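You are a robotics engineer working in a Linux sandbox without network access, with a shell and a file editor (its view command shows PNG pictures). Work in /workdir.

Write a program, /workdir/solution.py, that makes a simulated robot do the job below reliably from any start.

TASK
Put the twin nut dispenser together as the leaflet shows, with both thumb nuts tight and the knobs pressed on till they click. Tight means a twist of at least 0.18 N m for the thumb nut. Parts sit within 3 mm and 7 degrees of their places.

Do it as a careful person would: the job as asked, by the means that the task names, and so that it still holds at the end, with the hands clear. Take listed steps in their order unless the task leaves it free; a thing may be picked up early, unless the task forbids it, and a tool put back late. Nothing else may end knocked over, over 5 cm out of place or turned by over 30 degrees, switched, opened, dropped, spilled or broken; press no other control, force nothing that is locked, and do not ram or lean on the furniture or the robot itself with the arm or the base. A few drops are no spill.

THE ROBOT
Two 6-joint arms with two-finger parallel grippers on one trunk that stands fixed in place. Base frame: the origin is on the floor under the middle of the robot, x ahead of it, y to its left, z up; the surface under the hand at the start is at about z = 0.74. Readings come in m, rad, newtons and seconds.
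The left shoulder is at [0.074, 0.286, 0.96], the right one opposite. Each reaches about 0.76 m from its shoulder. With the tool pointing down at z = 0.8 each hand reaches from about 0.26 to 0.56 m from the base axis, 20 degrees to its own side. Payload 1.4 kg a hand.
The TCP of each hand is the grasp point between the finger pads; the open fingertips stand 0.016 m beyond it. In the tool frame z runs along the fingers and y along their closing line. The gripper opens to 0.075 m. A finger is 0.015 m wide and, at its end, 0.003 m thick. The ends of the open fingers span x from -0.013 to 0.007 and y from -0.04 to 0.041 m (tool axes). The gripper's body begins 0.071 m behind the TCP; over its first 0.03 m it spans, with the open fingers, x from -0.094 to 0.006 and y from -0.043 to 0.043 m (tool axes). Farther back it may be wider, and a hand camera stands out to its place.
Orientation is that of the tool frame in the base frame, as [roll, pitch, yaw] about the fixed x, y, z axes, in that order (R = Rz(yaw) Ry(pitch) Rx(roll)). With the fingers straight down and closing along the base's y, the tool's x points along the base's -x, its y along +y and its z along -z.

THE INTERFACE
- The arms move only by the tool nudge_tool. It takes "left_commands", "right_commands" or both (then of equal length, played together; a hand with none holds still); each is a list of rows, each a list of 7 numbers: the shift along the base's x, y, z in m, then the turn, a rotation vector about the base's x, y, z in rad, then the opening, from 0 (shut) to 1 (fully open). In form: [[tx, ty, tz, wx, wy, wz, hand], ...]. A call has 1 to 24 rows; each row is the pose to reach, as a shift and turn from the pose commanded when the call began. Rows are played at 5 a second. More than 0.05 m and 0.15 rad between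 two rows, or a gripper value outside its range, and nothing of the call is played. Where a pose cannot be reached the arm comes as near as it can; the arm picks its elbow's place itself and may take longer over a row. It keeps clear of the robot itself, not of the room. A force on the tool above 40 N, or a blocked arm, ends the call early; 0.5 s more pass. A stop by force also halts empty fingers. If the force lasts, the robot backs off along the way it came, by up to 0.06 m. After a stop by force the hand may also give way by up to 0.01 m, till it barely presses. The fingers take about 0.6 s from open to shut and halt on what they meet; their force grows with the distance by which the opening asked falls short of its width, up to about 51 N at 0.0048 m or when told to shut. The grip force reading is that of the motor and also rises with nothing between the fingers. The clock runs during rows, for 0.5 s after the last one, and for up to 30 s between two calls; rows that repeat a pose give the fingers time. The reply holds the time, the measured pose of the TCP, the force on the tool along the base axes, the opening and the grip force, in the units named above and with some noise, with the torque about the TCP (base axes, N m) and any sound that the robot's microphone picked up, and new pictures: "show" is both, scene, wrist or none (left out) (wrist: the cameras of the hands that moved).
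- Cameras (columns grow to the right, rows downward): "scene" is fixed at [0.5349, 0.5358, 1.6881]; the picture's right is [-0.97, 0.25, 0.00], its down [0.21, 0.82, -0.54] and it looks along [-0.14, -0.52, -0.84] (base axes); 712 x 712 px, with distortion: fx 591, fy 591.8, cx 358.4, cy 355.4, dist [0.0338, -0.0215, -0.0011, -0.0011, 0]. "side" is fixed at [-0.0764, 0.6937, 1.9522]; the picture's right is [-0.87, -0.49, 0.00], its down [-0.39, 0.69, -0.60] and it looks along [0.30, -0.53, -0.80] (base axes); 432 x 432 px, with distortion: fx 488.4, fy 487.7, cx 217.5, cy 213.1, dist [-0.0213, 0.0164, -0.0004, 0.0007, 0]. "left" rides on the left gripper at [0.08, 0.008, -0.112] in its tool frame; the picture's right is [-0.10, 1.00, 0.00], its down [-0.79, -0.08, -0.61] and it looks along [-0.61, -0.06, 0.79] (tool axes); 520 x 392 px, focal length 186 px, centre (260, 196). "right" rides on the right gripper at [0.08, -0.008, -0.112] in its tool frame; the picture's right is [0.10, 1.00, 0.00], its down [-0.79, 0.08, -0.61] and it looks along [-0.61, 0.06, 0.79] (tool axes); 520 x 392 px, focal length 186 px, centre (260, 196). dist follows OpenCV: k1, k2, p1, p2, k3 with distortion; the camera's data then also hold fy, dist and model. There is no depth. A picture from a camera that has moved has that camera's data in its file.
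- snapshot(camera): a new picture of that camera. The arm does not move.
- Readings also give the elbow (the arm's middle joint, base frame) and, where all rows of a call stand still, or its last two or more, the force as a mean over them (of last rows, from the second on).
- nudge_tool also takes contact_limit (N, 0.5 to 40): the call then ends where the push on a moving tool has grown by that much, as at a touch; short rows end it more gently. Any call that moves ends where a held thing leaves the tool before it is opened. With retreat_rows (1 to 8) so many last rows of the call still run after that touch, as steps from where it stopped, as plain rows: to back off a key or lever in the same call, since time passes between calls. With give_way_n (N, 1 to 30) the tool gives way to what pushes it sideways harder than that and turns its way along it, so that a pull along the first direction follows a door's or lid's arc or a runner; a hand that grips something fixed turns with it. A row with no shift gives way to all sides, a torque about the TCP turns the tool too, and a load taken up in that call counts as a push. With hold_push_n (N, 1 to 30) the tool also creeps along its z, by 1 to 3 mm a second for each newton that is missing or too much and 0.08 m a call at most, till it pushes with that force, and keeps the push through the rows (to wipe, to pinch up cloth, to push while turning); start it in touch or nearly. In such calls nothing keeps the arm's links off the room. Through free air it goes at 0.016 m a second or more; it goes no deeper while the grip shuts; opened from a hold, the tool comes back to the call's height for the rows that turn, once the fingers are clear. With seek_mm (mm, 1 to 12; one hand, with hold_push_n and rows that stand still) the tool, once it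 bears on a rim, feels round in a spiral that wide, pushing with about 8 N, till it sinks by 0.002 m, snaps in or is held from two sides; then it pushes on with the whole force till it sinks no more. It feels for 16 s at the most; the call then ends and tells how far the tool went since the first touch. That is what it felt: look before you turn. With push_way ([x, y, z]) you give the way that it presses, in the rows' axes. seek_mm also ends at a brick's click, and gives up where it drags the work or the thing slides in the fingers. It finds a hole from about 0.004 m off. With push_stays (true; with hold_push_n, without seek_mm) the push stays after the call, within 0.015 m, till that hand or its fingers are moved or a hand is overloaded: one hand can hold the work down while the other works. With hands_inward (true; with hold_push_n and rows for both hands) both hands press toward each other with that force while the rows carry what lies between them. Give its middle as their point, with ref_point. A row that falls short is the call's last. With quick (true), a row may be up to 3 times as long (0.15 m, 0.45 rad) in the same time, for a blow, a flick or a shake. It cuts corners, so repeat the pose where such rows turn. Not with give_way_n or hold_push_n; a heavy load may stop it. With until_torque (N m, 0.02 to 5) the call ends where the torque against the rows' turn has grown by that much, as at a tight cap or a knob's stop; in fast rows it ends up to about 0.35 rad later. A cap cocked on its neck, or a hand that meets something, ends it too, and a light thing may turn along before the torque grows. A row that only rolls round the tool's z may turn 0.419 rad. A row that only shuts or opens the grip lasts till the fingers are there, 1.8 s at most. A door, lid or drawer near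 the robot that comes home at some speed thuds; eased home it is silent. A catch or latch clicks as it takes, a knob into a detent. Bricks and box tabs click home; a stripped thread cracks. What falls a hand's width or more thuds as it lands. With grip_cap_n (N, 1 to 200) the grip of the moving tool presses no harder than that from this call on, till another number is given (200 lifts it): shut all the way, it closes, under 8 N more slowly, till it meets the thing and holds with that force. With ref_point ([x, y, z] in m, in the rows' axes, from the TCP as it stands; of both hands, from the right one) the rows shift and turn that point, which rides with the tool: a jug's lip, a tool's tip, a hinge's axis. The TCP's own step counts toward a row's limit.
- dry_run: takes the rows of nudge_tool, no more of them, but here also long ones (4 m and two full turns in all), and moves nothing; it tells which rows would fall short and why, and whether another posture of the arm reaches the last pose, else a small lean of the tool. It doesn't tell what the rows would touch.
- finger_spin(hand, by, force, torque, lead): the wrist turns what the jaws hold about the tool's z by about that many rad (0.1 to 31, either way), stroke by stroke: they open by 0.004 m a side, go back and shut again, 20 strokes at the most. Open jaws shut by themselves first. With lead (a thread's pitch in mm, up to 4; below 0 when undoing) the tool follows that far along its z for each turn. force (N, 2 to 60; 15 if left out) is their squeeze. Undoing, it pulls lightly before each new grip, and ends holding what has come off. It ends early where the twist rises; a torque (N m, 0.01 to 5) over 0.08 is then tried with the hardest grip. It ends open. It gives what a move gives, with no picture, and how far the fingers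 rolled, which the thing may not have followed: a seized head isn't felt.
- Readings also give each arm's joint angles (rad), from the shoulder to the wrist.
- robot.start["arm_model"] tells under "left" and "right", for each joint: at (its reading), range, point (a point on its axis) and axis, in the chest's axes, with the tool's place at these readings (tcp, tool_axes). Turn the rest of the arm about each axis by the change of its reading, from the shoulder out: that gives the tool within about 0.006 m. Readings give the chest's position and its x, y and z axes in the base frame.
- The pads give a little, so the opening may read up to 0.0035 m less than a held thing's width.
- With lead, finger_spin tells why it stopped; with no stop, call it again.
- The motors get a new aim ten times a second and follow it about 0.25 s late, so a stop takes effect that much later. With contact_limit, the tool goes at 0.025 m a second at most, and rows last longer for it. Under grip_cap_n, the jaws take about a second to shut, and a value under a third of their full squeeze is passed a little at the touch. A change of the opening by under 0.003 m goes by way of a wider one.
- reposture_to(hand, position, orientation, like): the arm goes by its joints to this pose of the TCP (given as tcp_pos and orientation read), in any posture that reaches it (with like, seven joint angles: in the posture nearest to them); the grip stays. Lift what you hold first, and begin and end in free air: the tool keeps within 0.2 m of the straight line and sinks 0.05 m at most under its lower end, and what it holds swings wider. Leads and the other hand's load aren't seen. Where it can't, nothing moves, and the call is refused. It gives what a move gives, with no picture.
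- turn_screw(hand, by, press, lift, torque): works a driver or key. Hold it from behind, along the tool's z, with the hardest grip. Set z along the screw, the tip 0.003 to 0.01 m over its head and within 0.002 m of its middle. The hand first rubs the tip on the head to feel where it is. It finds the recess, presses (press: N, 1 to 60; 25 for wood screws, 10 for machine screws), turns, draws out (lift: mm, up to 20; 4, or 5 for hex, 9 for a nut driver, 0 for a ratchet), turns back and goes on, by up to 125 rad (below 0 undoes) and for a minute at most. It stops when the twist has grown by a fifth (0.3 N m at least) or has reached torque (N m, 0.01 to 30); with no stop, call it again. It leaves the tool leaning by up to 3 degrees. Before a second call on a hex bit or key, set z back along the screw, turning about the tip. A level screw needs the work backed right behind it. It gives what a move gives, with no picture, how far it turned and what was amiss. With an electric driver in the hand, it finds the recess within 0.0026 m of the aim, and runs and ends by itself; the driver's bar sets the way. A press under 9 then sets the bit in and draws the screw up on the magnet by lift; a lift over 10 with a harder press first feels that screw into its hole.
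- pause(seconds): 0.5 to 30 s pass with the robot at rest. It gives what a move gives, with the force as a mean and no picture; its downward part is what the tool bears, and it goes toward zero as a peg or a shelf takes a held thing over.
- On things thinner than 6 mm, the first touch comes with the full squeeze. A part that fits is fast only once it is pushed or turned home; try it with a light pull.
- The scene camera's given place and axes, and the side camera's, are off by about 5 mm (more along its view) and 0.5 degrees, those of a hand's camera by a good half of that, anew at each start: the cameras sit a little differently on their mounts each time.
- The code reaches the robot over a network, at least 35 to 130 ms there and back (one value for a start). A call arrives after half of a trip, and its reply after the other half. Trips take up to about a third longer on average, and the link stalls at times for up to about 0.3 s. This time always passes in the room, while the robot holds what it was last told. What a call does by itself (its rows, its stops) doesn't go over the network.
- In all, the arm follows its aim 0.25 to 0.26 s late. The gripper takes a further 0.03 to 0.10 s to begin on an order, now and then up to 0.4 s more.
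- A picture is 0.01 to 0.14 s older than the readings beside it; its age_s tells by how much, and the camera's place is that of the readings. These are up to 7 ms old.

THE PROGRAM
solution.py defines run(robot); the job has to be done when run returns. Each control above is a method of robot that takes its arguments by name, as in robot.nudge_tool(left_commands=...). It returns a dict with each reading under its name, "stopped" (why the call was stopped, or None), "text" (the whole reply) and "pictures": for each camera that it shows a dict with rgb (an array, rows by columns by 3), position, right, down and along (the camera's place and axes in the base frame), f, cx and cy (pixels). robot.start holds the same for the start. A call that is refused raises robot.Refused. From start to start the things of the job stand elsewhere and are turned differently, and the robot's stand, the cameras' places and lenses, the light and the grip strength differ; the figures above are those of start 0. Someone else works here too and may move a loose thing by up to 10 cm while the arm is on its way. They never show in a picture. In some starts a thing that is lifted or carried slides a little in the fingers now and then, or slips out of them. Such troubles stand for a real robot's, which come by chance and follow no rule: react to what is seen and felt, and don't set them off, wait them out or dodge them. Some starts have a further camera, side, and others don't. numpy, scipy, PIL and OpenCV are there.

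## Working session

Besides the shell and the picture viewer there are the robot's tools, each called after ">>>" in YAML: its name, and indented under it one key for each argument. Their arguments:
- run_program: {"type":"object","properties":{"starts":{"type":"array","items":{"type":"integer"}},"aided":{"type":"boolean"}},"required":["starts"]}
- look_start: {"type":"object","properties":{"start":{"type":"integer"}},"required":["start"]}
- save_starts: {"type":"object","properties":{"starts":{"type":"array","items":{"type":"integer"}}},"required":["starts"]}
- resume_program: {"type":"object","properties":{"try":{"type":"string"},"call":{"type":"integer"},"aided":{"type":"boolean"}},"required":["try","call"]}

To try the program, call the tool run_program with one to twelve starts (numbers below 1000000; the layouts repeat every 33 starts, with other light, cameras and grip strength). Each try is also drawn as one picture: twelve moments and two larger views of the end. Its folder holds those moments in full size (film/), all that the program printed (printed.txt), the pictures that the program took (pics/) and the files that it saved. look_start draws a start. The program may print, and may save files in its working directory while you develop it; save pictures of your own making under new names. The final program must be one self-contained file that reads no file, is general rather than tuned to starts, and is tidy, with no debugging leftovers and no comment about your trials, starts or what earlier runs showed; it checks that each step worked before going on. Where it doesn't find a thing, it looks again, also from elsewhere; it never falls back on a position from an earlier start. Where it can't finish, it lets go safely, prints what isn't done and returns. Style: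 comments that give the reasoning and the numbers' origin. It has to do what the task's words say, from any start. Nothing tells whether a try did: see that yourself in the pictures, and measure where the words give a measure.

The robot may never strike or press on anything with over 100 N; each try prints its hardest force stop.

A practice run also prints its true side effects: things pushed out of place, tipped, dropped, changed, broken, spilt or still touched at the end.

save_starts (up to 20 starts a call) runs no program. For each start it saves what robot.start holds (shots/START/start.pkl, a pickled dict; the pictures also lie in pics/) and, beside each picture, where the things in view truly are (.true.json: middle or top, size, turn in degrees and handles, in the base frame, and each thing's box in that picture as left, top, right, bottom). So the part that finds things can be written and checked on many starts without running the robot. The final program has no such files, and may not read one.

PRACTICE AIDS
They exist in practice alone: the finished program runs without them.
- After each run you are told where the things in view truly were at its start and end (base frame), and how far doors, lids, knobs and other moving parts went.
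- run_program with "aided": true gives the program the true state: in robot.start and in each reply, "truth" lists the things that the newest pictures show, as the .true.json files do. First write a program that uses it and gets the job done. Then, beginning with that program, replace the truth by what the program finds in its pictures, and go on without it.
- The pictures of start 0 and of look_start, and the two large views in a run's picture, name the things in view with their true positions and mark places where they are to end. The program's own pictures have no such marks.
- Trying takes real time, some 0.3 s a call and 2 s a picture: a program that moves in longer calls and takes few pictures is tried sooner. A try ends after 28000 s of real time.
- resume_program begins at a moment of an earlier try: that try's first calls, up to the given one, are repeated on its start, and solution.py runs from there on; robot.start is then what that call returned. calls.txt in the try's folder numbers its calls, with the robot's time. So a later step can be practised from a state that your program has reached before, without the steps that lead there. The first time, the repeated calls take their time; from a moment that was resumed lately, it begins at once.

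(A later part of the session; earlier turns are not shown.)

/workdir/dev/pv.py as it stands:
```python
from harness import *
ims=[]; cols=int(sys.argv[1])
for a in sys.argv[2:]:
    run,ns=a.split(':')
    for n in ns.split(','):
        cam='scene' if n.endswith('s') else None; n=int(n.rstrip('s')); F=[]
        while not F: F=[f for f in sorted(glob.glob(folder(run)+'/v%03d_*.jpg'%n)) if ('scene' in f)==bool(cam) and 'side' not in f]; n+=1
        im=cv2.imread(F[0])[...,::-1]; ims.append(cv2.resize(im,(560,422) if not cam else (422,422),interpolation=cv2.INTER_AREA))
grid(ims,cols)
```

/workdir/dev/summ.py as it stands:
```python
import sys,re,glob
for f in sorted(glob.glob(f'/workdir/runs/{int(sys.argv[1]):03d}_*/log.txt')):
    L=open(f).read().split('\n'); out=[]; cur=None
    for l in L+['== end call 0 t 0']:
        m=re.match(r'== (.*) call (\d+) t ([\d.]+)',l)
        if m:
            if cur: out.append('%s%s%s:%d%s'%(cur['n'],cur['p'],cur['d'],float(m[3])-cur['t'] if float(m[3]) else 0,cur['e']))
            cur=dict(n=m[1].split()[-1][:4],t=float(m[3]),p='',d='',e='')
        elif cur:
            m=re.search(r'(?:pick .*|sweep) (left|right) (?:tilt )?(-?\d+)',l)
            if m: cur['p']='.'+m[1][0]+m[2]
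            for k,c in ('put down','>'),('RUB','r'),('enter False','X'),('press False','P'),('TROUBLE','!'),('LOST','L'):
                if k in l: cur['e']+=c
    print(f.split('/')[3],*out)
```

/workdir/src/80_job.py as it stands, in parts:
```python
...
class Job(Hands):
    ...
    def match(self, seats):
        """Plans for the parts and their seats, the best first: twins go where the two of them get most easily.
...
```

```bash
cd /workdir/dev && python3 summ.py 24; python3 pv.py 3 026_3:160,164,186,210,212 026_7:150
```

```text
024_start0 cup.r18:31r cup.l30:33r plat.r24:33 nut.l24:37 scre.l36:183 nut.r24:30 scre.r6:139 hous.r24:41rX hous.l36:29 whee.r24:28 whee.l36:31r knob.r-6:112PPPPP knob.l36:38 hopp.r30:32 hopp.l42:27 lid.r36:53rXrXr lid.l48:31 tick.r42:51rXrXr tick.r42:0
024_start1 cup.l36:33r cup.r36:30 plat.l42:31 nut.r30:51rXrX scre.r42:189 nut.l36:58rXrXr scre.l48:66! scre.l48:212 hous.l42:32 hous.r48:32r whee.l42:32 whee.r12:9! whee.r48:24 knob.r6:30 knob.l-6:161PPPPPP!> knob.l-12:5! knob.l-18:15! knob.r30:36 hopp.r60:65rXLr hopp.l30:31> hopp.l48:40rXr lid.l48:26 lid.r54:34r tick.r42:31r tick.r54:0rXr
024_start24 cup.r18:4! cup.l18:35r cup.r24:29 plat.r30:20 nut.l24:34r scre.l12:140 nut:0! nut:0! nut:0! nut:0! nut:0! nut:0!
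024_start3 cup.r18:28 cup.l24:31r plat.r24:51rXrX nut.r18:24 scre.r12:152 nut:0! nut:0! nut:0! nut:0! nut:0! nut:0!
024_start8 cup.r36:26 cup.l36:40rX plat.r48:31 nut.r36:25 scre.r48:199 nut.l30:39rX scre.l42:197 hous.r42:27 hous.l60:36r whee.r42:28 whee.l48:34 knob.r-6:120PPPPPrP!> knob.l0:41rX knob.r0:114rPPrPPP hopp.r48:28 hopp.l54:34r lid.r48:53rXrXr lid.l54:47rXr tick.r42:53rXrXr tick.r48:0rXrX
024_start9 cup.l12:27 cup.r18:34r plat.l12:31r nut.r18:31Lr scre.r6:137 nut.l6:61rXrXr scre.l0:132 hous.r24:27 hous.l24:36r whee.r24:72rXrXrXrX whee.l18:33r knob.l30:31 knob.r24:43 hopp.l24:32 hopp.r30:41rX lid.l30:55rXrXr lid.l48:32r tick.r42:39r tick.r42:0r
```

View /workdir/v/a.png

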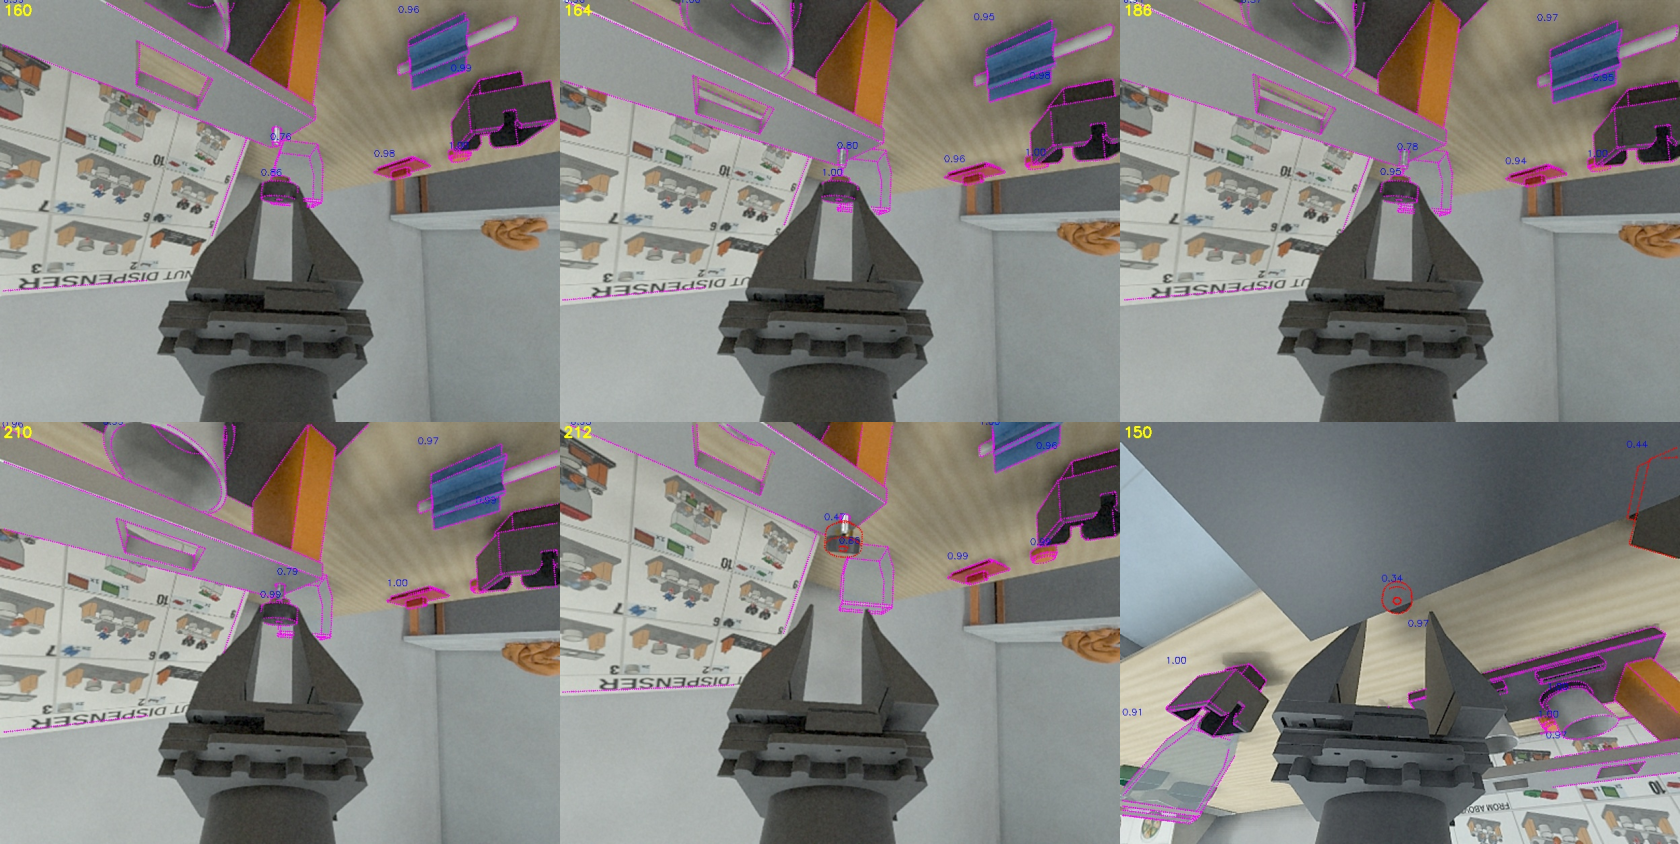

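```bash
cd /workdir/dev && cat > ent.py <<'EOF'
import sys,re,glob,numpy as np,collections
np.set_printoptions(precision=1,suppress=True,linewidth=200)
V=lambda s:np.array(list(map(float,s.split())))
rows=[]
for run in sys.argv[2:]:
  for f in sorted(glob.glob(f'/workdir/runs/{int(run):03d}_*/log.txt')):
    name=f.split('/')[3].replace('start',''); et=None
    for l in open(f):
        m=re.match(r'  pick (.*) (left|right) tilt (-?\d+)',l)
        if m: kind=m[1].split()[-1]; tilt=m[2][0]+m[3]; k=0; et=None; rub=None
        m=re.match(r' +(\d+) look .* off \[(.*?)\] *(?:e-t \[(.*?)\])?',l)
        if m: et=V(m[3]) if m[3] else None; pre=V(m[2])
        m=re.match(r' +(\d+) steer .*\[(.*?)\]',l)
        if m: pre=V(m[2])
        m=re.match(r' +(\d+) RUB from \[(.*?)\]',l)
        if m: rub=V(m[2])
        m=re.match(r' +(\d+) enter (\w+) \[(.*?)\]',l)
        if m:
            post=V(m[3]); rows.append((kind,name,m[1],tilt,k,m[2]=='True',rub is not None,pre,rub if rub is not None else post,post,et)); k+=1; rub=None
if sys.argv[1]=='all':
    for kind in dict.fromkeys(r[0] for r in rows):
        R=[r for r in rows if r[0]==kind]; F=[r for r in R if r[4]==0]; E=np.array([r[10] for r in R if r[10] is not None])
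        print(kind,'n',len(F),'first ok',sum(r[5] for r in F),'clean',sum(r[5] and not r[6] for r in F),'all',sum(r[5] for r in R),'/',len(R),'| contact off rms',np.sqrt(np.mean([r[8][:2]**2 for r in R if r[6]] or [[0,0]],0)),'| e-t n',len(E),'mean',E.mean(0) if len(E) else '','sd',E.std(0) if len(E) else '')
else:
    for r in rows:
        if r[0]==sys.argv[1]: print(r[1],r[2],r[3],r[4],'OK' if r[5] else '--','r' if r[6] else ' ','pre',r[7][:3],'at',r[8][:3],'post',r[9][:3],'rot',r[9][3:],'e-t',r[10])
EOF
python3 ent.py all 24 26; python3 ent.py nut 26 | cut -c1-150
```

```text
cup n 32 first ok 26 clean 16 all 32 / 45 | contact off rms [0.6 1.7] | e-t n 45 mean [-0.   0.8 -1.1] sd [0.9 1.  0.7]
plate n 16 first ok 15 clean 11 all 16 / 18 | contact off rms [1.3 1.1] | e-t n 18 mean [0.1 0.2 0.4] sd [0.4 1.  0.7]
nut n 31 first ok 14 clean 9 all 31 / 80 | contact off rms [0.5 1.2] | e-t n 40 mean [0.3 0.1 0.3] sd [1.1 3.2 1. ]
housing n 20 first ok 14 clean 7 all 20 / 27 | contact off rms [0.7 1.2] | e-t n 27 mean [-0.1 -0.3  0.1] sd [25.9  1.4  0.4]
wheel n 20 first ok 18 clean 14 all 20 / 25 | contact off rms [1.1 1. ] | e-t n 25 mean [ 0.3 -3.1  0.8] sd [27.   4.5  0.7]
knob n 29 first ok 27 clean 16 all 110 / 114 | contact off rms [4.4 2.3] | e-t n 39 mean [ 32.5 -35.    0.2] sd [48.4 55.   0.8]
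hopper n 19 first ok 13 clean 8 all 18 / 30 | contact off rms [1.3 1. ] | e-t n 30 mean [3.8 0.3 0.6] sd [30.1  1.7  1.3]
lid n 18 first ok 10 clean 5 all 18 / 33 | contact off rms [0.8 1.8] | e-t n 33 mean [-6.1  1.3 -0.6] sd [33.3  1.7  0.6]
ticket n 20 first ok 13 clean 7 all 27 / 42 | contact off rms [1.4 2.2] | e-t n 42 mean [ 25.4 -22.4  -0.2] sd [110.1  60.5   0.7]
026_13 63 l18 0 -- r pre [ 0.2  1.  10.3] at [0.2 1.8 4.6] post [0.  1.6 4.6] rot [-1.   0.3 -0.6] e-t [ 0.3  0.8 -0.8]
026_13 68 l18 1 -- r pre [-0.7 -0.1 11.6] at [-1.6 -0.1  6.7] post [-3.5 -3.5  4.5] rot [-1.3  1.1  0.2] e-t [ 0.4 -0.3 -1.5]
026_13 75 l18 2 OK   pre [ 0.1  1.6 10.9] at [-0.  -0.2  1.7] post [-0.  -0.2  1.7] rot [-1.3  0.1 -0.7] e-t [ 0.3  1.5 -1.3]
026_13 143 r48 0 OK r pre [-0.4  0.9 11.5] at [-1.3  0.   2.7] post [-1.3 -0.7  0.6] rot [-0.7  0.3 -0.3] e-t None
026_15 80 l18 0 OK r pre [ 0.   0.6 10.9] at [ 0.3 -1.   3.6] post [ 0.1 -1.  -1.2] rot [-2.3  0.3 -1.1] e-t [0.1 0.8 1. ]
026_15 164 r36 0 -- r pre [-0.3  1.5 11.1] at [-0.4  0.9  6.5] post [-0.9  0.5  6. ] rot [-0.4  0.1  0.4] e-t None
026_15 174 r36 1 -- r pre [ 0.3 -0.4  7.8] at [-0.1 -0.8  5.6] post [-0.3 -1.3  5. ] rot [-0.6 -1.1  2.4] e-t None
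026_15 182 r36 2 -- r pre [-0.1  1.8  9.6] at [-0.4  1.4  7.8] post [-0.   0.6  5.9] rot [ 0.2 -1.3  2.4] e-t None
026_15 189 r36 3 -- r pre [ 0.   1.3 11.1] at [0.1 0.6 6.6] post [-0.2  0.3  6.3] rot [-0.5 -0.   0.6] e-t None
026_15 194 r36 4 -- r pre [ 0.1 -0.8 10.4] at [-0.9 -0.5  5.9] post [-1.1 -0.5  5.7] rot [-0.3  0.4  0. ] e-t None
026_15 202 r36 5 -- r pre [ 0.1  3.6 12.3] at [-0.3  2.7  6.4] post [-0.5  2.6  6.1] rot [ 0.8  1.  -1.5] e-t None
026_15 219 l30 0 -- r pre [0.1 0.3 9.5] at [ 0.1 -0.9  4.9] post [ 0.  -1.   4.4] rot [-0.2  1.  -1.6] e-t None
026_15 231 l30 1 -- r pre [-0.4  0.2 12. ] at [-0.3 -1.5  5. ] post [-0.6 -1.4  4.9] rot [-2.1 -0.2  2.7] e-t None
026_15 244 l30 2 -- r pre [-0.   1.1  9.2] at [0.3 0.5 4.1] post [-0.1  0.9  3.2] rot [-1.3  1.6 -2.5] e-t None
026_15 253 l30 3 OK   pre [-0.3  0.5 10.4] at [-0.2 -0.7  2.3] post [-0.2 -0.7  2.3] rot [-1.5  1.6  0.1] e-t None
026_17 63 r24 0 -- r pre [0.5 0.  8.6] at [ 0.3 -0.7  4.8] post [ 0.2 -1.4  3.8] rot [-1.3  1.7 -3.5] e-t None
026_17 70 r24 1 -- r pre [ 0.5  0.2 11.8] at [ 0.9 -1.8  3.6] post [ 0.8 -1.9  3.4] rot [-0.8  0.8  1. ] e-t None
026_17 79 r24 2 OK r pre [ 0.3  2.3 11.7] at [-0.   0.7  4.3] post [-0.2  0.1  1.3] rot [-0.4  1.3 -0.2] e-t None
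026_17 175 l36 0 -- r pre [ 0.2  3.1 13.1] at [0.6 0.7 5.7] post [1.  0.4 5.5] rot [ 0.5 -1.6  0.3] e-t [1.3 1.1 0.4]
026_17 183 l36 1 -- r pre [-0.3 -0.8 10.3] at [-0.3 -1.4  5.5] post [ 0.1 -1.6  5.2] rot [-0.8 -0.7  0.1] e-t [1.  2.5 0.6]
026_17 191 l36 2 -- r pre [-0.1  1.4  9.2] at [-1.1  0.5  5.8] post [-0.8  0.3  5.7] rot [-0.3 -0.3 -1.1] e-t [1.3 4.5 1.1]
026_17 199 l36 3 -- r pre [0.1 0.3 7.8] at [-0.7  0.2  6.6] post [-0.7 -0.1  6.3] rot [-0.3 -0.4 -1.6] e-t [0.8 6.3 1.5]
026_17 210 l36 4 OK r pre [-0.3 -1.  12. ] at [ 0.3 -1.1  2.9] post [ 0.5 -1.1  2.4] rot [-0.4 -1.6  0.4] e-t [2.4 8.8 1.7]
026_17 222 l36 5 -- r pre [ 0.1  3.2 11.9] at [0.  1.8 3.7] post [0.5 1.5 3.3] rot [-0.2  0.8 -1.3] e-t [ 2.4 10.1  1.5]
026_17 239 l30 0 OK r pre [-0.1  1.2  9.4] at [0.3 0.1 3.9] post [-0.3 -0.9 -0.2] rot [-1.4 -0.4  0.3] e-t [ 0.2 -1.7 -0.6]
026_20 68 l18 0 OK   pre [0.1 0.7 9.9] at [ 0.6 -1.1  1.4] post [ 0.6 -1.1  1.4] rot [-2.4 -0.6 -0.3] e-t [ 0.4 -0.5 -0. ]
026_20 135 l36 0 OK   pre [ 0.2  1.3 11.1] at [ 0.3 -0.7 -0.1] post [ 0.3 -0.7 -0.1] rot [-0.9 -0.  -2.1] e-t None
026_23 94 r12 0 -- r pre [-0.4  1.8 10.9] at [-0.7  0.2  3.2] post [-0.4  0.7  3. ] rot [-1.3  3.2 -3. ] e-t None
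026_23 102 r12 1 OK r pre [ 0.   1.1 10.7] at [ 0.  -0.9  2.6] post [ 0.2 -1.1  2.4] rot [-0.9  1.7 -4.3] e-t None
026_23 113 r12 2 -- r pre [-0.1  2.7 11.4] at [-0.2  0.4  2.8] post [-0.3  0.1  2.7] rot [-1.1  1.3 -5.3] e-t None
026_23 120 r12 3 -- r pre [ 0.   0.8 11.5] at [ 0.7 -1.4  2.8] post [ 0.6 -1.5  2.6] rot [-1.4  0.9 -3.7] e-t None
026_23 126 r12 4 OK   pre [ 0.4 -0.4 11.1] at [ 0.4 -2.6  2.2] post [ 0.4 -2.6  2.2] rot [-0.7  1.1 -5.7] e-t None
026_23 168 l24 0 -- r pre [0.2 0.1 8.4] at [-0.6 -0.4  6.7] post [-0.8 -2.4  4.2] rot [-0.7  0.1 -0.9] e-t [-0.7 -0.8  0.6]
026_23 176 l24 1 -- r pre [ 0.2  0.5 11.2] at [ 0.5 -0.9  6.2] post [-0.2 -1.9  4.9] rot [-0.6 -0.  -0.1] e-t [-0.6 -0.3  0.6]
026_23 185 l24 2 -- r pre [ 0.4  2.3 10.4] at [-0.1  1.2  6.1] post [-0.4  1.3  5.9] rot [0.1 0.2 0.2] e-t [-1.   0.2  0.4]
026_23 192 l24 3 OK r pre [-0.1  2.  11.6] at [0.1 0.7 4.8] post [ 0.2 -0.6  0.4] rot [-1.  -0.2  1.4] e-t [-0.6 -0.8 -0.4]
026_24 93 l24 0 -- r pre [-0.4  1.8 10. ] at [0.2 0.9 5.2] post [0.2 0.7 5.2] rot [-0.5 -0.2  0.7] e-t [-1.4  0.3 -0. ]
026_24 101 l24 1 OK r pre [-0.3  0.1  8.8] at [-0.  -0.6  3.4] post [-0.7 -1.3 -1.8] rot [-1.4 -0.3  1.1] e-t [-0.7  0.2  0.1]
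026_24 170 r42 0 -- r pre [-0.3  1.6 11.7] at [-0.1  0.3  5.5] post [-0.6  0.1  5.2] rot [-0.3  1.5 -0. ] e-t None
026_24 179 r42 1 -- r pre [-0.1  0.5 10.8] at [ 0.1 -0.9  5.3] post [-0.5 -1.3  4.9] rot [-0.6  0.5  0.8] e-t None
026_24 187 r42 2 -- r pre [-0.4  2.6 11.5] at [-0.5  1.5  5.7] post [-1.5  1.2  5.4] rot [-0.1 -0.   1.7] e-t None
026_24 195 r42 3 OK r pre [-0.4  0.8 11.3] at [-0.9 -1.   4.7] post [-0.1 -2.2 -0.7] rot [-1.7  0.6  0.1] e-t None
026_3 80 r18 0 OK   pre [ 0.4  1.  11.5] at [ 0.9 -0.7 -0.3] post [ 0.9 -0.7 -0.3] rot [-0.9  0.3 -1.1] e-t None
026_3 167 r42 0 -- r pre [-0.2  1.7 12.3] at [-0.3  0.7  6.5] post [-0.3  0.4  6.3] rot [-0.   0.4 -0.6] e-t [ 0.9 -3.1  1.5]
026_3 177 r42 1 -- r pre [-0.2  0.2 10.5] at [-0.6 -0.8  5.8] post [-0.9 -1.3  5.7] rot [-0.8  0.2 -0.1] e-t [ 2.6 -5.1  0.3]
026_3 183 r42 2 -- r pre [ 0.2  2.6 11.5] at [0.3 2.8 6.6] post [1.1 2.7 6.2] rot [ 0.5  0.3 -0.5] e-t [ 1.8 -4.   2.5]
026_3 191 r42 3 -- r pre [-0.4  0.1 11. ] at [-0.4  0.2  6. ] post [-0.8 -0.2  5.5] rot [-0.6  0.9  0.4] e-t [ 2.1 -6.2  0.8]
026_3 201 r42 4 -- r pre [-0.1 -1.9 11.5] at [ 0.5 -2.5  6.7] post [ 0.6 -2.8  6.3] rot [-1.   1.9 -2.5] e-t [ 1.9 -4.6  1.5]
026_3 209 r42 5 OK r pre [ 0.3  2.6 10.1] at [0.8 4.  5.8] post [0.1 3.5 2.1] rot [0.3 0.7 0.2] e-t [ 1.8 -4.8  2.7]
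026_4 64 r24 0 -- r pre [-0.4  1.   8.5] at [0.  0.2 5.4] post [-0.2 -1.8  4.7] rot [-1.5  1.1 -0.9] e-t None
026_4 72 r24 1 -- r pre [-0.6  0.  10.8] at [-0.3 -0.9  6. ] post [-0.9 -2.8  4.6] rot [-0.8  1.7 -3.8] e-t None
026_4 81 r24 2 OK r pre [-0.2  2.4 11.3] at [0.8 0.6 4.6] post [ 0.1 -1.7  1.7] rot [-0.4  0.7 -1.8] e-t None
026_4 194 l30 0 -- r pre [-0.   1.8 12.4] at [0.6 0.  4. ] post [ 0.8 -1.   3.4] rot [-1.7 -0.8 -0.9] e-t [-1.3  0.6  0.5]
026_4 201 l30 1 -- r pre [-0.1 -1.   9.1] at [ 0.1 -0.7  7.9] post [-1.2 -5.8  4.7] rot [-2.3 -1.1  3. ] e-t [-0.8 -0.4 -0.2]
026_4 211 l30 2 -- r pre [ 0.1  2.4 12.1] at [-0.2  1.3  5.9] post [-0.7  1.4  5.7] rot [-0.6 -0.5 -1. ] e-t [-0.4 -1.  -0.3]
026_4 217 l30 3 OK r pre [0.1 0.2 9.9] at [ 0.1 -0.4  4. ] post [-0.2 -2.  -1.5] rot [-2.2  0.2 -0.3] e-t [-0.8 -0.9 -0.3]
026_5 102 r18 0 -- r pre [-0.3  0.9 11.9] at [ 0.  -0.2  4.6] post [ 0.1 -0.4  4.7] rot [-1.8  0.1 -0.1] e-t None
026_5 109 r18 1 -- r pre [ 0.4 -0.2 10.3] at [ 0.4 -2.9  3.3] post [ 0.5 -3.2  3.2] rot [-2.   0.6 -1.3] e-t None
026_5 117 r18 2 -- r pre [-0.8  2.2 10.9] at [-0.7  0.8  5.3] post [-1.   0.7  5.2] rot [ 0.1 -0.  -1.1] e-t None
026_5 123 r18 3 -- r pre [-0.3  0.9 10.2] at [-0.5  0.3  6.4] post [-0.3  0.2  6.4] rot [-1.3  0.2  0. ] e-t None
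026_5 129 r18 4 OK   pre [ 0.1 -0.3 11.6] at [ 0.2 -2.8  1.2] post [ 0.2 -2.8  1.2] rot [-1.   0.3 -1.4] e-t None
026_5 197 r48 0 OK   pre [-0.7  1.4 11.6] at [-0.8  0.1  2.2] post [-0.8  0.1  2.2] rot [-0.6  1.1 -1.2] e-t [-0.1  1.3  0.6]
026_7 96 r12 0 OK   pre [0.3 1.8 9.9] at [ 0.4 -0.4  2.1] post [ 0.4 -0.4  2.1] rot [-1.8  0.3 -0.2] e-t [-0.4  0.9 -0.2]
```

```bash
cd /workdir; grep -l "seek_mm" runs/*/calls.txt | head; grep -h "seek_mm" runs/*/calls.txt | cut -c1-200 | head -20
```

```text
(no output)
```

```bash
cd /workdir && cat src/30_vision.py
```

```text
# ------------------------------------------------------------------ pictures

class View:
    """One picture, freed of lens distortion, with the camera's pose T (x right, y down, z along)."""

    def __init__(self, picture):
        rgb = np.ascontiguousarray(picture["rgb"])
        self.f, self.c = float(picture["f"]), np.array([picture["cx"], picture["cy"]], float) - 0.5
        if "dist" in picture:
            K = np.array([[self.f, 0, self.c[0]], [0, self.f, self.c[1]], [0, 0, 1]])
            given = K.copy()
            given[1, 1] = picture["fy"]
            maps = cv2.initUndistortRectifyMap(given, np.array(picture["dist"], float), None, K,
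                                               rgb.shape[1::-1], cv2.CV_32FC1)
            rgb = cv2.remap(rgb, *maps, cv2.INTER_CUBIC, borderMode=cv2.BORDER_REPLICATE)
        self.rgb = rgb
        self.size = np.array(rgb.shape[1::-1])
        u, _, vt = np.linalg.svd(np.array([picture["right"], picture["down"], picture["along"]]).T)
        self.T = frame(picture["position"], u @ vt)
        # The power lifts the weak edges of the black parts.
        self.tone = cv2.GaussianBlur(255 * (rgb.astype(np.float32) / 255) ** 0.8, (0, 0), 0.6)
        self.camera, self.blockers, self.looks, self.distances, self.near = None, [], {}, None, {}

    def pixels(self, local):
        return local[..., :2] / np.maximum(local[..., 2:], 1e-4) * self.f + self.c

    def project(self, points):
        return self.pixels(apply(inverse(self.T), points))

    def rays(self, pixels):
        return np.c_[(pixels - self.c) / self.f, np.ones(len(pixels))]

    def at_height(self, pixels, z):
        way = self.rays(np.atleast_2d(pixels)) @ self.T[:3, :3].T
        return self.T[:3, 3] + way * ((z - self.T[2, 3]) / np.minimum(way[:, 2], -1e-3))[:, None]

    def inside(self, pixels, margin=2):
        return np.all((pixels > margin) & (pixels < self.size - 1 - margin), axis=-1)

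    def wood_colour(self):
        """The table's colour in this picture, or None if too little of it shows."""
        grid = np.mgrid[0:self.size[0]:4, 0:self.size[1]:4].reshape(2, -1).T
        x, y, _ = self.at_height(grid, TABLE).T
        colours = self.rgb[grid[:, 1], grid[:, 0]].astype(float)
        r, g, b = colours.T
        wood = (x > 0.25) & (x < 0.7) & (abs(y) < 0.8) & (r > 1.16 * b) & (r > 0.97 * g) & (r < 1.25 * g) & (b > 55)
        return np.median(colours[wood], 0) if wood.sum() > 500 else None

    def table(self):
        """The table's extent (x0, x1, y0, y1), as far as this picture shows it."""
        x, y = np.mgrid[0.1:1.1:0.005, -1.1:1.1:0.005]
        pixels = self.project(np.stack([x, y, np.full_like(x, TABLE)], -1))
        wood = cv2.morphologyEx(np.uint8((read(self.looks[WOOD], pixels) > 0.5) & self.inside(pixels)),
                                cv2.MORPH_OPEN, np.ones((7, 7))) > 0
        x, y = x[wood.sum(1) > 12, 0], y[0, wood.sum(0) > 12]
        return np.array([x[0], x[-1], y[0], y[-1]])

    def classify(self, wood):
        """How much each pixel looks like each material. Measuring against the table's colour takes out
        the light and the camera's cast; grey things then lie at a = -0.12, b = 0.22."""
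        colour = cv2.GaussianBlur(self.rgb.astype(np.float32), (0, 0), 0.7) + 8
        r, g, b = np.log(colour / (wood + 8).astype(np.float32)).transpose(2, 0, 1)
        a, b, light = r - g, b - g, (r + g + b) / 3
        looks = {RED: ramp(a, 0.15, 0.4) * ramp(b + 0.3 * a, -0.1, 0.1),
                 ORANGE: ramp(a, 0.12, 0.3) * ramp(b + 0.3 * a, 0, -0.2),
                 GREEN: ramp(a, -0.2, -0.45) * ramp(b, 0.2, 0.05), BLUE: ramp(a, -0.2, -0.35) * ramp(b, 0.32, 0.48),
                 YELLOW: ramp(abs(a + 0.03), 0.25, 0.12) * ramp(b, -0.2, -0.45)}
        plain = 1 - np.minimum(sum(looks.values()), 1)
        grey = ramp(b - a, 0.08, 0.22)
        looks[BLACK] = plain * ramp(light + 0.5 * (1 - grey), -0.2, -0.65)
        looks[WHITE] = looks[METAL] = looks[CLEAR] = plain * grey * ramp(light, -1.1, -0.7)
        looks[WOOD] = plain * (1 - grey) * ramp(light, -1.4, -1.0)
        self.looks = looks

    def nearness(self, sigma):
        """For eight directions, how near each pixel is to an edge that runs that way,
        less what the clutter around it would give by chance."""
        if self.distances is None:
            smooth = cv2.GaussianBlur(self.tone, (0, 0), 0.6)
            grey = smooth.mean(2, keepdims=True)
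            channels = np.concatenate([grey, 1.4 * (smooth - grey)], axis=2)
            gx, gy = (cv2.Sobel(channels, cv2.CV_32F, *order) for order in ((1, 0), (0, 1)))
            xx, yy, xy = (np.einsum("ijk,ijk->ij", u, v) for u, v in ((gx, gx), (gy, gy), (gx, gy)))
            angle, size = 0.5 * np.arctan2(2 * xy, xx - yy), np.sqrt(xx + yy)
            edges = cv2.Canny((size * np.cos(angle)).astype(np.int16), (size * np.sin(angle)).astype(np.int16),
                              30, 50, L2gradient=True) > 0
            self.distances = []
            for k in range(8):
                free = np.ones(edges.shape, np.uint8)
                free[edges] = abs(wrap(angle[edges] - k * np.pi / 8, np.pi)) > 0.3
                self.distances.append(np.minimum(cv2.distanceTransform(free, cv2.DIST_L2, 3) * 8, 255).astype(np.uint8))
        if sigma not in self.near:
            table = np.exp(-0.5 * (np.arange(256) / 8 / sigma) ** 2).astype(np.float32)
            maps = [cv2.LUT(d, table) for d in self.distances]
            self.near[sigma] = np.array([m - 0.7 * cv2.blur(m, (31, 31)) for m in maps])
        return self.near[sigma]


def read(image, pixels):
    """Bilinear lookup at pixels of shape (rows, columns, 2)."""
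    return cv2.remap(image, pixels.astype(np.float32), None, cv2.INTER_LINEAR, borderMode=cv2.BORDER_REPLICATE)


def cast(view, shapes, pixels, through=CLEAR):
    """Depth, normal and material of the nearest surface behind each pixel, and which shape it is."""
    rays = view.rays(pixels).astype(np.float32)
    near = np.zeros(len(rays), np.float32)
    normals, stuff, owner = np.zeros((len(rays), 3)), np.full(len(rays), NOTHING), np.full(len(rays), -1)
    to_camera = inverse(view.T)
    for index, (mesh, T) in enumerate(shapes):
        T = to_camera @ T
        points = apply(T, mesh.points)
        chosen = np.arange(len(rays))
        if points[:, 2].min() > 0.005:
            spots = view.pixels(points)
            chosen = np.flatnonzero(np.all((pixels >= spots.min(0)) & (pixels <= spots.max(0)), axis=1))
        if not len(chosen) or points[:, 2].max() < 0.005:
            continue
        a, b, c = points[mesh.faces].transpose(1, 0, 2)
        spans = np.cross(b, c), np.cross(c, a), np.cross(a, b)
        volume = np.einsum("ij,ij->i", a, spans[0])
        front = np.flatnonzero((volume < -1e-15) & (mesh.stuff != through))
        if not len(front):
            continue
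        # A ray's weights on a triangle's corners are all positive where it hits; they sum to 1 / depth.
        w = [rays[chosen] @ (span[front] / volume[front, None]).T.astype(np.float32) for span in spans]
        nearness = (w[0] + w[1] + w[2]) * (np.minimum(np.minimum(w[0], w[1]), w[2]) > -1e-4)
        face = nearness.argmax(1)
        nearness = nearness[np.arange(len(face)), face]
        nearer = nearness > near[chosen]
        chosen, face = chosen[nearer], front[face[nearer]]
        near[chosen], owner[chosen] = nearness[nearer], index
        normals[chosen], stuff[chosen] = mesh.normals[face] @ T[:3, :3].T, mesh.stuff[face]
    return 1 / np.maximum(near, 0.01), normals, stuff, owner


class Outline:
    """Points along the edges of one shape that a view should show, past the other shapes."""

    def __init__(self, view, mesh, pose, others=(), spacing=2.5):
        T = inverse(view.T) @ pose
        points = apply(T, mesh.points)
        a, b = points[mesh.edges[:, 0]], points[mesh.edges[:, 1]]
        facing = np.einsum("ikj,ij->ik", mesh.normals[mesh.edges[:, 2:]] @ T[:3, :3].T, a) < 0
        clear = mesh.stuff[mesh.edges[:, 2]] == CLEAR
        shown = (facing[:, 0] != facing[:, 1]) | (mesh.sharp & (facing[:, 0] | clear))
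        shown = np.flatnonzero(shown & (np.minimum(a[:, 2], b[:, 2]) > 0.004))
        length = np.minimum(np.linalg.norm(view.pixels(a[shown]) - view.pixels(b[shown]), axis=1), 600)
        count = np.maximum(np.round(length / spacing), length > 0.8).astype(int)
        edge = np.repeat(shown, count)
        t = (np.arange(len(edge)) - np.repeat(np.cumsum(count) - count, count) + 0.5) / np.repeat(count, count)
        t = t * a[edge, 2] / (t * a[edge, 2] + (1 - t) * b[edge, 2])
        start, end = mesh.points[mesh.edges[edge, 0]], mesh.points[mesh.edges[edge, 1]]
        self.own = start + t[:, None] * (end - start)
        self.way = (end - start) / np.linalg.norm(end - start, axis=1, keepdims=True)
        self.length, self.clear = np.repeat(length / np.maximum(count, 1), count), clear[edge]
        self.update(view, pose)
        self.keep(view.inside(self.pixel))
        # Look just beside each point: the edge shows if nothing is in front and its two sides differ.
        beside = np.vstack([self.pixel - 0.4 * self.normal, self.pixel + 0.4 * self.normal])
        depth, normal, stuff, owner = cast(view, [(mesh, pose), *others, *view.blockers], beside)
        depth, normal, owner = depth.reshape(2, -1), normal.reshape(2, -1, 3), owner.reshape(2, -1)
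        self.sides = stuff.reshape(2, -1).T
        z = self.local[:, 2]
        slack = 0.3 * MM + 2.0 * z / view.f
        # The shape's own surface, where it is seen at a grazing angle, may be much nearer than its edge.
        free = (depth.max(0) > z - slack) & np.all(((depth > z - 2.5 * slack) | (owner == 0)) & (self.sides.T != VAGUE), axis=0)
        hit = view.rays(beside).reshape(2, -1, 3) * depth[..., None]
        differ = (((normal[0] * normal[1]).sum(1) < 0.93) | (abs(((hit[0] - hit[1]) * normal[0]).sum(1)) > MM)
                  | (self.sides[:, 0] != self.sides[:, 1]) | self.clear)
        # On the shape's rim: +1 where the normal points out of it, -1 where it points in.
        self.outward = (owner[0] == 0).astype(float) - (owner[1] == 0)
        self.plain = (self.sides[:, 0] != self.sides[:, 1]) | self.clear
        self.crease = abs(depth[0] - depth[1]) < 2 * slack
        self.keep(free & differ)
        if len(self.length) > 8:
            self.keep(~self.shadowed())

    def shadowed(self):
        """The creases that run so close beside an edge in depth that they would be drawn onto it."""
        others = KDTree(self.pixel).query(self.pixel, 8)[1]
        way = self.pixel[others] - self.pixel[:, None]
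        across = abs((way * self.normal[:, None]).sum(2))
        beside = (across > 0.5) & (across < 3.2) & ((way ** 2).sum(2) - across ** 2 < 2.5)
        parallel = abs((self.normal[others] * self.normal[:, None]).sum(2)) > 0.9
        return self.crease & (beside & parallel & ~self.crease[others]).any(1)

    def keep(self, chosen):
        for name, value in vars(self).items():
            setattr(self, name, value[chosen])

    def update(self, view, pose):
        self.world = apply(pose, self.own)
        self.local = apply(inverse(view.T), self.world)
        self.pixel = view.pixels(self.local)
        way = self.way @ pose[:3, :3].T @ view.T[:3, :3]
        tangent = way[:, :2] * self.local[:, 2:] - self.local[:, :2] * way[:, 2:]
        self.normal = tangent[:, ::-1] * [-1, 1] / (np.linalg.norm(tangent, axis=1, keepdims=True) + 1e-12)

    def gradient(self, view, pivot):
        """How far each point moves along its normal, in pixels, for a rigid step about the pivot."""
        x, z = self.local[:, :2], self.local[:, 2:]
        G = np.c_[self.normal, -(self.normal * x).sum(1, keepdims=True) / z] * view.f / z @ view.T[:3, :3].T
        return np.c_[G, np.cross(self.world - pivot, G)]

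    def match(self, view, sigma):
        """How far along its normal each point's edge is in the picture, and the belief in that."""
        reach = np.ceil(2.5 * sigma)
        s = np.arange(-reach - 2, reach + 2.01, 0.5)
        line = self.pixel[:, None] + s[:, None] * self.normal[:, None]
        along = (self.normal[:, ::-1] * [-1, 1])[:, None]
        colour = sum(read(view.tone, line + k * along) for k in (-1, 0, 1)) / 3
        step = colour[:, 4:-2] - colour[:, 2:-4]
        grey = step.mean(2, keepdims=True)
        strength = np.sqrt(grey[..., 0] ** 2 + 2 * ((step - grey) ** 2).sum(2))
        left, mid, right = strength[:, :-2], strength[:, 1:-1], strength[:, 2:]
        place = s[4:-4] + 0.25 * np.clip((right - left) / np.maximum(2 * mid - left - right, 1e-6), -1, 1)
        quality = (mid > left) * (mid >= right) * mid ** 2 / (mid ** 2 + 7.0 ** 2) * (1 + np.minimum(mid, 60) / 60) / 2
        # The colours beside a step should be those of the model, and black is darker than what lies beside it.
        for stuff in set(self.sides.ravel()) - {NOTHING}:
            look = read(view.looks[stuff], line)
            for side, beside in enumerate((look[:, 1:-7], look[:, 7:-1])):
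                quality *= np.where(self.sides[:, side, None] == stuff, 0.3 + 0.7 * ramp(beside, 0, 0.6), 1)
        lighter = np.diff((self.sides != BLACK).astype(int), axis=1)
        quality *= np.where(lighter * grey[:, 1:-1, 0] < -0.3 * mid, 0.1, 1)
        weight = quality * np.exp(-0.5 * (place / sigma) ** 2)
        total = weight.sum(1)
        return (weight * place).sum(1) / (total + 1e-9), total / (total + 0.08)

    def support(self, view):
        """The share of the outline that the picture shows."""
        shift, belief = self.match(view, 1.0)
        return np.average(ramp(belief, 0.2, 0.7) * (abs(shift) < 1.2), weights=self.length * self.plain)

    def rate(self, view, steps, pivot, sigma):
        """How well the points sit on the picture's edges after each rigid step about the pivot."""
        pick = slice(None, None, 1 + len(self.length) // 120)
        to_camera = view.T[:3, :3].T
        turns = (to_camera @ Rotation.from_rotvec(steps[:, 3:]).as_matrix()).astype(np.float32)
        local = (self.world[pick] - pivot).astype(np.float32) @ turns.transpose(0, 2, 1)
        local += ((pivot + steps[:, :3] - view.T[:3, 3]) @ to_camera.T)[:, None]
        pixel = np.clip(np.rint(view.pixels(local)), 0, view.size - 1).astype(int)
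        direction = np.rint(np.arctan2(self.normal[pick, 1], self.normal[pick, 0]) / (np.pi / 8)).astype(int) % 8
        weight = (self.length * np.where(self.clear, 0.5, np.where(self.plain, 1, 0.4)))[pick] * pick.step
        return view.nearness(sigma)[direction, pixel[..., 1], pixel[..., 0]] @ weight


def anneal(score, covariance, sigmas, count=360):
    """Particle search, coarse to fine, for the step that scores best among those that the covariance allows."""
    values, vectors = np.linalg.eigh(covariance)
    root = vectors * np.sqrt(np.maximum(values, 0))
    random = np.random.default_rng(0)
    z = random.standard_normal((3 * count, len(root)))
    z[0] = 0
    stride = 0.5
    for sigma in np.repeat(sigmas, 2):
        value = score(z @ root.T, sigma) - 1.5 * (z ** 2).sum(1)
        best = z[np.argsort(-value)[:count // 12]]
        z = np.repeat(best, 12, axis=0)
        z = np.vstack([best, z + stride * random.standard_normal(z.shape) * random.random((len(z), 1))])
        stride *= 0.75
    return best[0] @ root.T


class Fit:
    """Brings the belief into line with one picture. Afterwards, support[body] is the share of
    the body's outline that the picture shows, for those bodies of which a length (pixels) should be in view."""

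    GOOD = 0.5

    def __init__(self, belief, view, bodies, others):
        self.belief, self.view, self.camera = belief, view, view.camera
        self.bodies, self.everything = bodies, [*bodies, *others]
        self.change, self.P = np.zeros(Belief.SIZE), belief.P
        self.trace()
        self.search()
        self.refine((2, 1.4))
        self.trace()
        self.support = {body: outline.support(view) for body, outline in self.outlines.items()}
        self.length = {body: outline.length[outline.plain].sum() for body, outline in self.outlines.items()}
        for body in [b for b in self.outlines if self.support[b] < self.GOOD]:
            del self.outlines[body]
        self.refine((1.2, 1))
        belief.P = self.P

    def trace(self):
        self.view.T = self.camera.pose()
        shapes = {body: body.shape() for body in self.everything}
        self.outlines = {}
        for body in self.bodies:
            outline = Outline(self.view, *shapes[body], [shape for b, shape in shapes.items() if b is not body])
            if outline.length[outline.plain].sum() > 25:
                self.outlines[body] = outline

    def relative(self, body, pivot):
        """The body's motion against the camera, about the pivot."""
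        return adjoint(frame(-pivot)) @ (body.motion() - self.camera.motion())

    def blur(self, body, P):
        """The doubt about where the body's outline is in the picture, in pixels."""
        G = self.outlines[body].gradient(self.view, np.zeros(3)) @ self.relative(body, np.zeros(3))
        return np.sqrt(((G @ P) * G).sum(1).mean())

    def search(self):
        """Where the doubt is too wide for the edges to be followed, searches: first for the camera
        (with all that it does not carry), then for each body that is still in doubt."""
        view, found = self.view, {}
        apart = [b for b in self.outlines if b.root() is not self.camera.root()]
        if apart and min(self.blur(b, self.P) for b in apart) > 1.5:
            pivot = view.T[:3, 3]
            spreads = [J @ self.P @ J.T for J in (self.relative(b, pivot) for b in apart)]
            step = anneal(lambda s, sigma: sum(self.outlines[b].rate(view, s, pivot, sigma) for b in apart),
                          min(spreads, key=np.trace), (6, 4, 2.5))
            for body in apart:
                shift = self.outlines[body].gradient(view, pivot) @ step
                found[body] = self.evidence(body, shift, np.ones(len(shift)), 3.0)
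            self.solve(found.values())
            self.trace()
        for body in sorted(self.outlines, key=lambda b: -self.outlines[b].length.sum()):
            blur = self.blur(body, self.P)
            if blur > 1.5:
                outline, pivot = self.outlines[body], body.middle()
                J = self.relative(body, pivot)
                step = anneal(lambda s, sigma: outline.rate(view, s, pivot, sigma), J @ self.P @ J.T,
                              (6, 4, 2.5, 1.5) if blur > 4 else (2.5, 1.5), 180)
                shift = outline.gradient(view, pivot) @ step
                found[body] = self.evidence(body, shift, np.ones(len(shift)), 1.5)
                self.solve(found.values())

    def evidence(self, body, shift, weight, slack):
        """What shifts of the body's outline say about the errors, as an information matrix and vector.

        Neighbouring points err together, so a floor is set under the doubt: slack pixels for the
        whole outline, and as much for its swelling, which blur and sharpening bring about."""
        outline, pivot = self.outlines[body], body.middle()
        G = np.c_[outline.gradient(self.view, pivot), outline.outward]
        weight = weight * outline.length / 2
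        H, g = G.T @ (G * weight[:, None]), G.T @ (weight * shift)
        H[6, 6] += 1 / (1.5 * slack) ** 2
        H, g = H[:6, :6] - np.outer(H[:6, 6], H[6, :6]) / H[6, 6], g[:6] - H[:6, 6] * g[6] / H[6, 6]
        pixel = slack * norm(pivot - self.view.T[:3, 3]) / self.view.f + 0.1 * MM
        floor = np.repeat([pixel, pixel / body.kind.radius], 3) ** 2
        damp = np.linalg.inv(np.eye(6) + H * floor)
        J = self.relative(body, pivot)
        information = J.T @ damp @ H @ J
        return information, J.T @ damp @ g + information @ self.change

    def solve(self, evidence):
        self.P = self.belief.narrowed(sum((H for H, _ in evidence), np.zeros_like(self.P)))
        change = self.P @ sum((g for _, g in evidence), np.zeros(Belief.SIZE))
        self.belief.correct(change - self.change)
        self.change = change
        self.view.T = self.camera.pose()
        for body, outline in self.outlines.items():
            outline.update(self.view, body.pose())

    def refine(self, sigmas):
        for sigma in sigmas:
            self.solve([self.evidence(body, *outline.match(self.view, sigma), 0.2)
                        for body, outline in self.outlines.items()])
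```

```bash
cd /workdir && cat src/35_search.py; ls runs | head -80 | tr '\n' ' '; head -5 runs/026_start3/calls.txt | cut -c1-200; grep -c "" runs/026_start3/calls.txt; grep -rl "seek_mm" --include=*.py . | head
```

```text
# ------------------------------------------------------------------ finding parts

def colours(view, kind, pose, others):
    """The share of a part's visible surface that has its colour in the picture, and the share that is visible."""
    local = apply(inverse(view.T) @ pose, kind.specks + 0.08 * (kind.middle - kind.specks))
    pixels = view.pixels(local)
    pixels = pixels[view.inside(pixels) & (local[:, 2] > 0.01)]
    _, _, stuff, owner = cast(view, [(kind.mesh, pose), *others, *view.blockers], pixels)
    if CLEAR in kind.speck_stuff:
        stuff[owner < 0], owner[owner < 0] = CLEAR, 0
    shown = (owner == 0) & (stuff != VAGUE)
    looks = [view.looks[s][v, u] for s, (u, v) in zip(stuff[shown], np.rint(pixels[shown]).astype(int))]
    return np.mean(looks) if looks else 0, shown.sum() / len(local)


def apron(kind, rest):
    """Points of the table just round a part that lies so, and the outward direction at each."""
    foot = cv2.convexHull((apply(rest, kind.mesh.points)[:, :2] / MM).astype(np.float32))[:, 0] * MM
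    foot = np.vstack([foot, foot[0]])
    way = np.r_[0, np.cumsum(np.linalg.norm(np.diff(foot, axis=0), axis=1))]
    points = np.array([np.interp(np.arange(24) / 24 * way[-1], way, column) for column in foot.T]).T
    out = (np.roll(points, -1, 0) - np.roll(points, 1, 0))[:, ::-1] * (1, -1)
    out /= np.linalg.norm(out, axis=1, keepdims=True)
    return np.c_[points + 0.009 * out, np.zeros(24)], np.c_[out, np.zeros(24)]


# Turned by so many degrees, these parts look nearly the same.
RIVALS = {STAND.name: 180, WHEEL.name: 180, HOUSING.name: 90}


class Search:
    """Looks for a part in what the known shapes leave of a view: first by colours, all over the table,
    then by edges at the likeliest places."""

    HIDDEN = 0.35

    def __init__(self, view, table, known):
        self.view, self.known = view, []
        self.looks = np.zeros((YELLOW + 1, *view.size[::-1]), np.float16)
        for stuff, look in view.looks.items():
            self.looks[stuff] = look
        self.pixels = np.mgrid[1:view.size[1]:3, 1:view.size[0]:3][::-1].transpose(1, 2, 0)
        x, y, _ = view.at_height(self.pixels.reshape(-1, 2), TABLE).T
        self.hide((x < table[0]) | (x > table[1]) | (y < table[2]) | (y > table[3]), (BLACK, WHITE, METAL, CLEAR))
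        self.explain(view.blockers)
        self.known = []
        self.explain(known)

    def hide(self, mask, materials):
        """Makes these of the grid's pixels count neither for nor against a guess."""
        mask = np.pad(np.kron(mask.reshape(self.pixels.shape[:2]), np.ones((3, 3), np.uint8)), (0, 2))
        mask = cv2.dilate(mask[:self.view.size[1], :self.view.size[0]], np.ones((3, 3))) > 0
        for stuff in materials:
            self.looks[stuff, mask] = self.HIDDEN

    def explain(self, shapes):
        self.known += shapes
        stuff = np.concatenate([cast(self.view, shapes, part, None)[2] for part in np.array_split(self.pixels.reshape(-1, 2), 8)])
        self.hide((stuff != NOTHING) & (stuff != CLEAR), self.view.looks)
        self.hide(stuff == CLEAR, (WHITE, METAL, CLEAR, WOOD))

    def look(self, points, stuff):
        local = apply(inverse(self.view.T), points).astype(np.float32)
        pixels = np.rint(self.view.pixels(local))
        inside = self.view.inside(pixels, 0) & (local[..., 2] > 0.01)
        u, v = np.moveaxis(np.where(inside[..., None], pixels, 0).astype(int), -1, 0)
        return np.where(inside, self.looks[stuff, v, u], self.HIDDEN)

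    def guesses(self, kind, rest, yaws, region):
        """Poses on the table that put the part on its colours and wood before it, with their scores."""
        step = np.clip(kind.radius / 22, 0.004, 0.007)
        cells = np.mgrid[region[0]:region[1]:step, region[2]:region[3]:step, TABLE:1][..., 0].transpose(1, 2, 0)
        rest = shifted(rest, -apply(rest, kind.specks).mean(0) * (1, 1, 0))
        specks, (table, outward) = apply(rest, kind.specks), apron(kind, rest)
        coloured = self.look(cells + specks.mean(0), np.bincount(kind.speck_stuff).argmax()) > 0.5
        cells = cells[cv2.dilate(np.uint8(coloured), np.ones((2 * int(0.5 * kind.radius / step) + 1,) * 2)) > 0]
        found = []
        for turn in hinge(2, yaws) if len(cells) else ():
            near = cells[self.look(cells[:, None] + apply(turn, specks[:8]), kind.speck_stuff[:8]).mean(1) > 0.3]
            round_it = near[:, None] + apply(turn, table)
            facing = ((self.view.T[:3, 3] - round_it) * apply(turn, outward)).sum(2) > -0.02
            score = (0.65 * self.look(near[:, None] + apply(turn, specks), kind.speck_stuff).mean(1)
                     + 0.35 * (self.look(round_it, WOOD) * facing).sum(1) / np.maximum(facing.sum(1), 1))
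            for _ in range(4):
                if len(score) and score.max() > 0.42:
                    found.append((score.max(), shifted(turn @ rest, near[score.argmax()])))
                    score[np.linalg.norm(near - near[score.argmax()], axis=1) < 0.6 * kind.radius] = 0
        return found

    def check(self, kind, pose):
        """Moves a guess onto the picture's edges. Gives how well it fits there, from 0 to 1, and that pose."""
        view = self.view
        turn = np.clip(0.5 / kind.radius, 5, 8) if kind.period or pose[2, 2] < 0.9 else 0
        sd = spread((4, 4, 0), 0) if kind is LEAFLET else spread(np.array([1, 1, 0]) * (4 + 50 * kind.radius), (0, 0, turn))
        for sigmas in (6, 4, 2.5)[kind.radius < 0.08:], (1.5,):
            outline, pivot = Outline(view, kind.mesh, pose, self.known), apply(pose, kind.middle)
            if outline.length[outline.plain].sum() < 20:
                return 0, pose
            step = anneal(lambda s, sigma: outline.rate(view, s, pivot, sigma), np.diag(sd ** 2), sigmas, 96)
            pose, sd = frame(pivot) @ stepped(step) @ shifted(pose, -pivot), sd / 3
        outline.update(view, pose)
        colour, visible = colours(view, kind, pose, self.known)
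        return outline.support(view) * ramp(colour, 0.1, 0.6) * ramp(visible, 0.1, 0.6), pose

    def settle(self, kind, pose):
        """Like check, but also tries the turn that the part is easily taken for."""
        turns = [0, RIVALS[kind.name] * DEG] if kind.name in RIVALS else [0]
        return max((self.check(kind, pose @ hinge(2, turn)) for turn in turns), key=lambda entry: entry[0])

    def find(self, kind, region, rests=None, yaws=None, most=8):
        """How well the likeliest pose of a part fits, and that pose."""
        guesses = []
        for rest in rests or [frame(kind.rest * EZ)]:
            period = kind.period if abs(rest[2, 2]) > 0.9 else 2 * np.pi
            step = min(15 * DEG, 0.02 / kind.radius)
            guesses += self.guesses(kind, rest, np.arange(0, period or step, step) if yaws is None else yaws, region)
        tried, found = [], [(0, 0, None)]
        for score, pose in sorted(guesses, key=lambda guess: -guess[0]):
            specks = apply(pose, kind.specks[:12])
            if len(tried) < most and all(np.linalg.norm(specks[:, None] - other, axis=2).min(1).max() > 0.25 * kind.radius
                                         or norm(specks.mean(0) - other[:12].mean(0)) > 0.5 * kind.radius for other in tried):
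                tried.append(apply(pose, kind.specks))
                quality, pose = self.check(kind, pose)
                found.append((quality * ramp(score, 0.2, 0.8), ramp(score, 0.2, 0.8), pose))
        quality, colour, pose = max(found, key=lambda entry: entry[0])
        if quality and kind.name in RIVALS:
            quality, pose = self.settle(kind, pose)
            quality *= colour
        return quality, pose
003_start19 004_start7 005_start7 006_start7 007_start6 008_start11 008_start6 009_start26 010_start24 011_start24 012_start24 013_start24 014_start24 015_start24 016_start24 017_start24 018_start24 018_start7 019_start6 020_start0 020_start10 020_start2 020_start24 020_start3 020_start9 021_start0 021_start2 021_start3 021_start9 022_start2 022_start24 022_start9 023_start2 023_start24 023_start9 024_start0 024_start1 024_start24 024_start3 024_start8 024_start9 025_start17 025_start25 026_start13 026_start15 026_start17 026_start20 026_start23 026_start24 026_start3 026_start4 026_start5 026_start7 1 10.6 s nudge_tool
2 11.0 s snapshot
3 14.9 s nudge_tool
4 17.9 s nudge_tool
5 21.3 s nudge_tool
263
```

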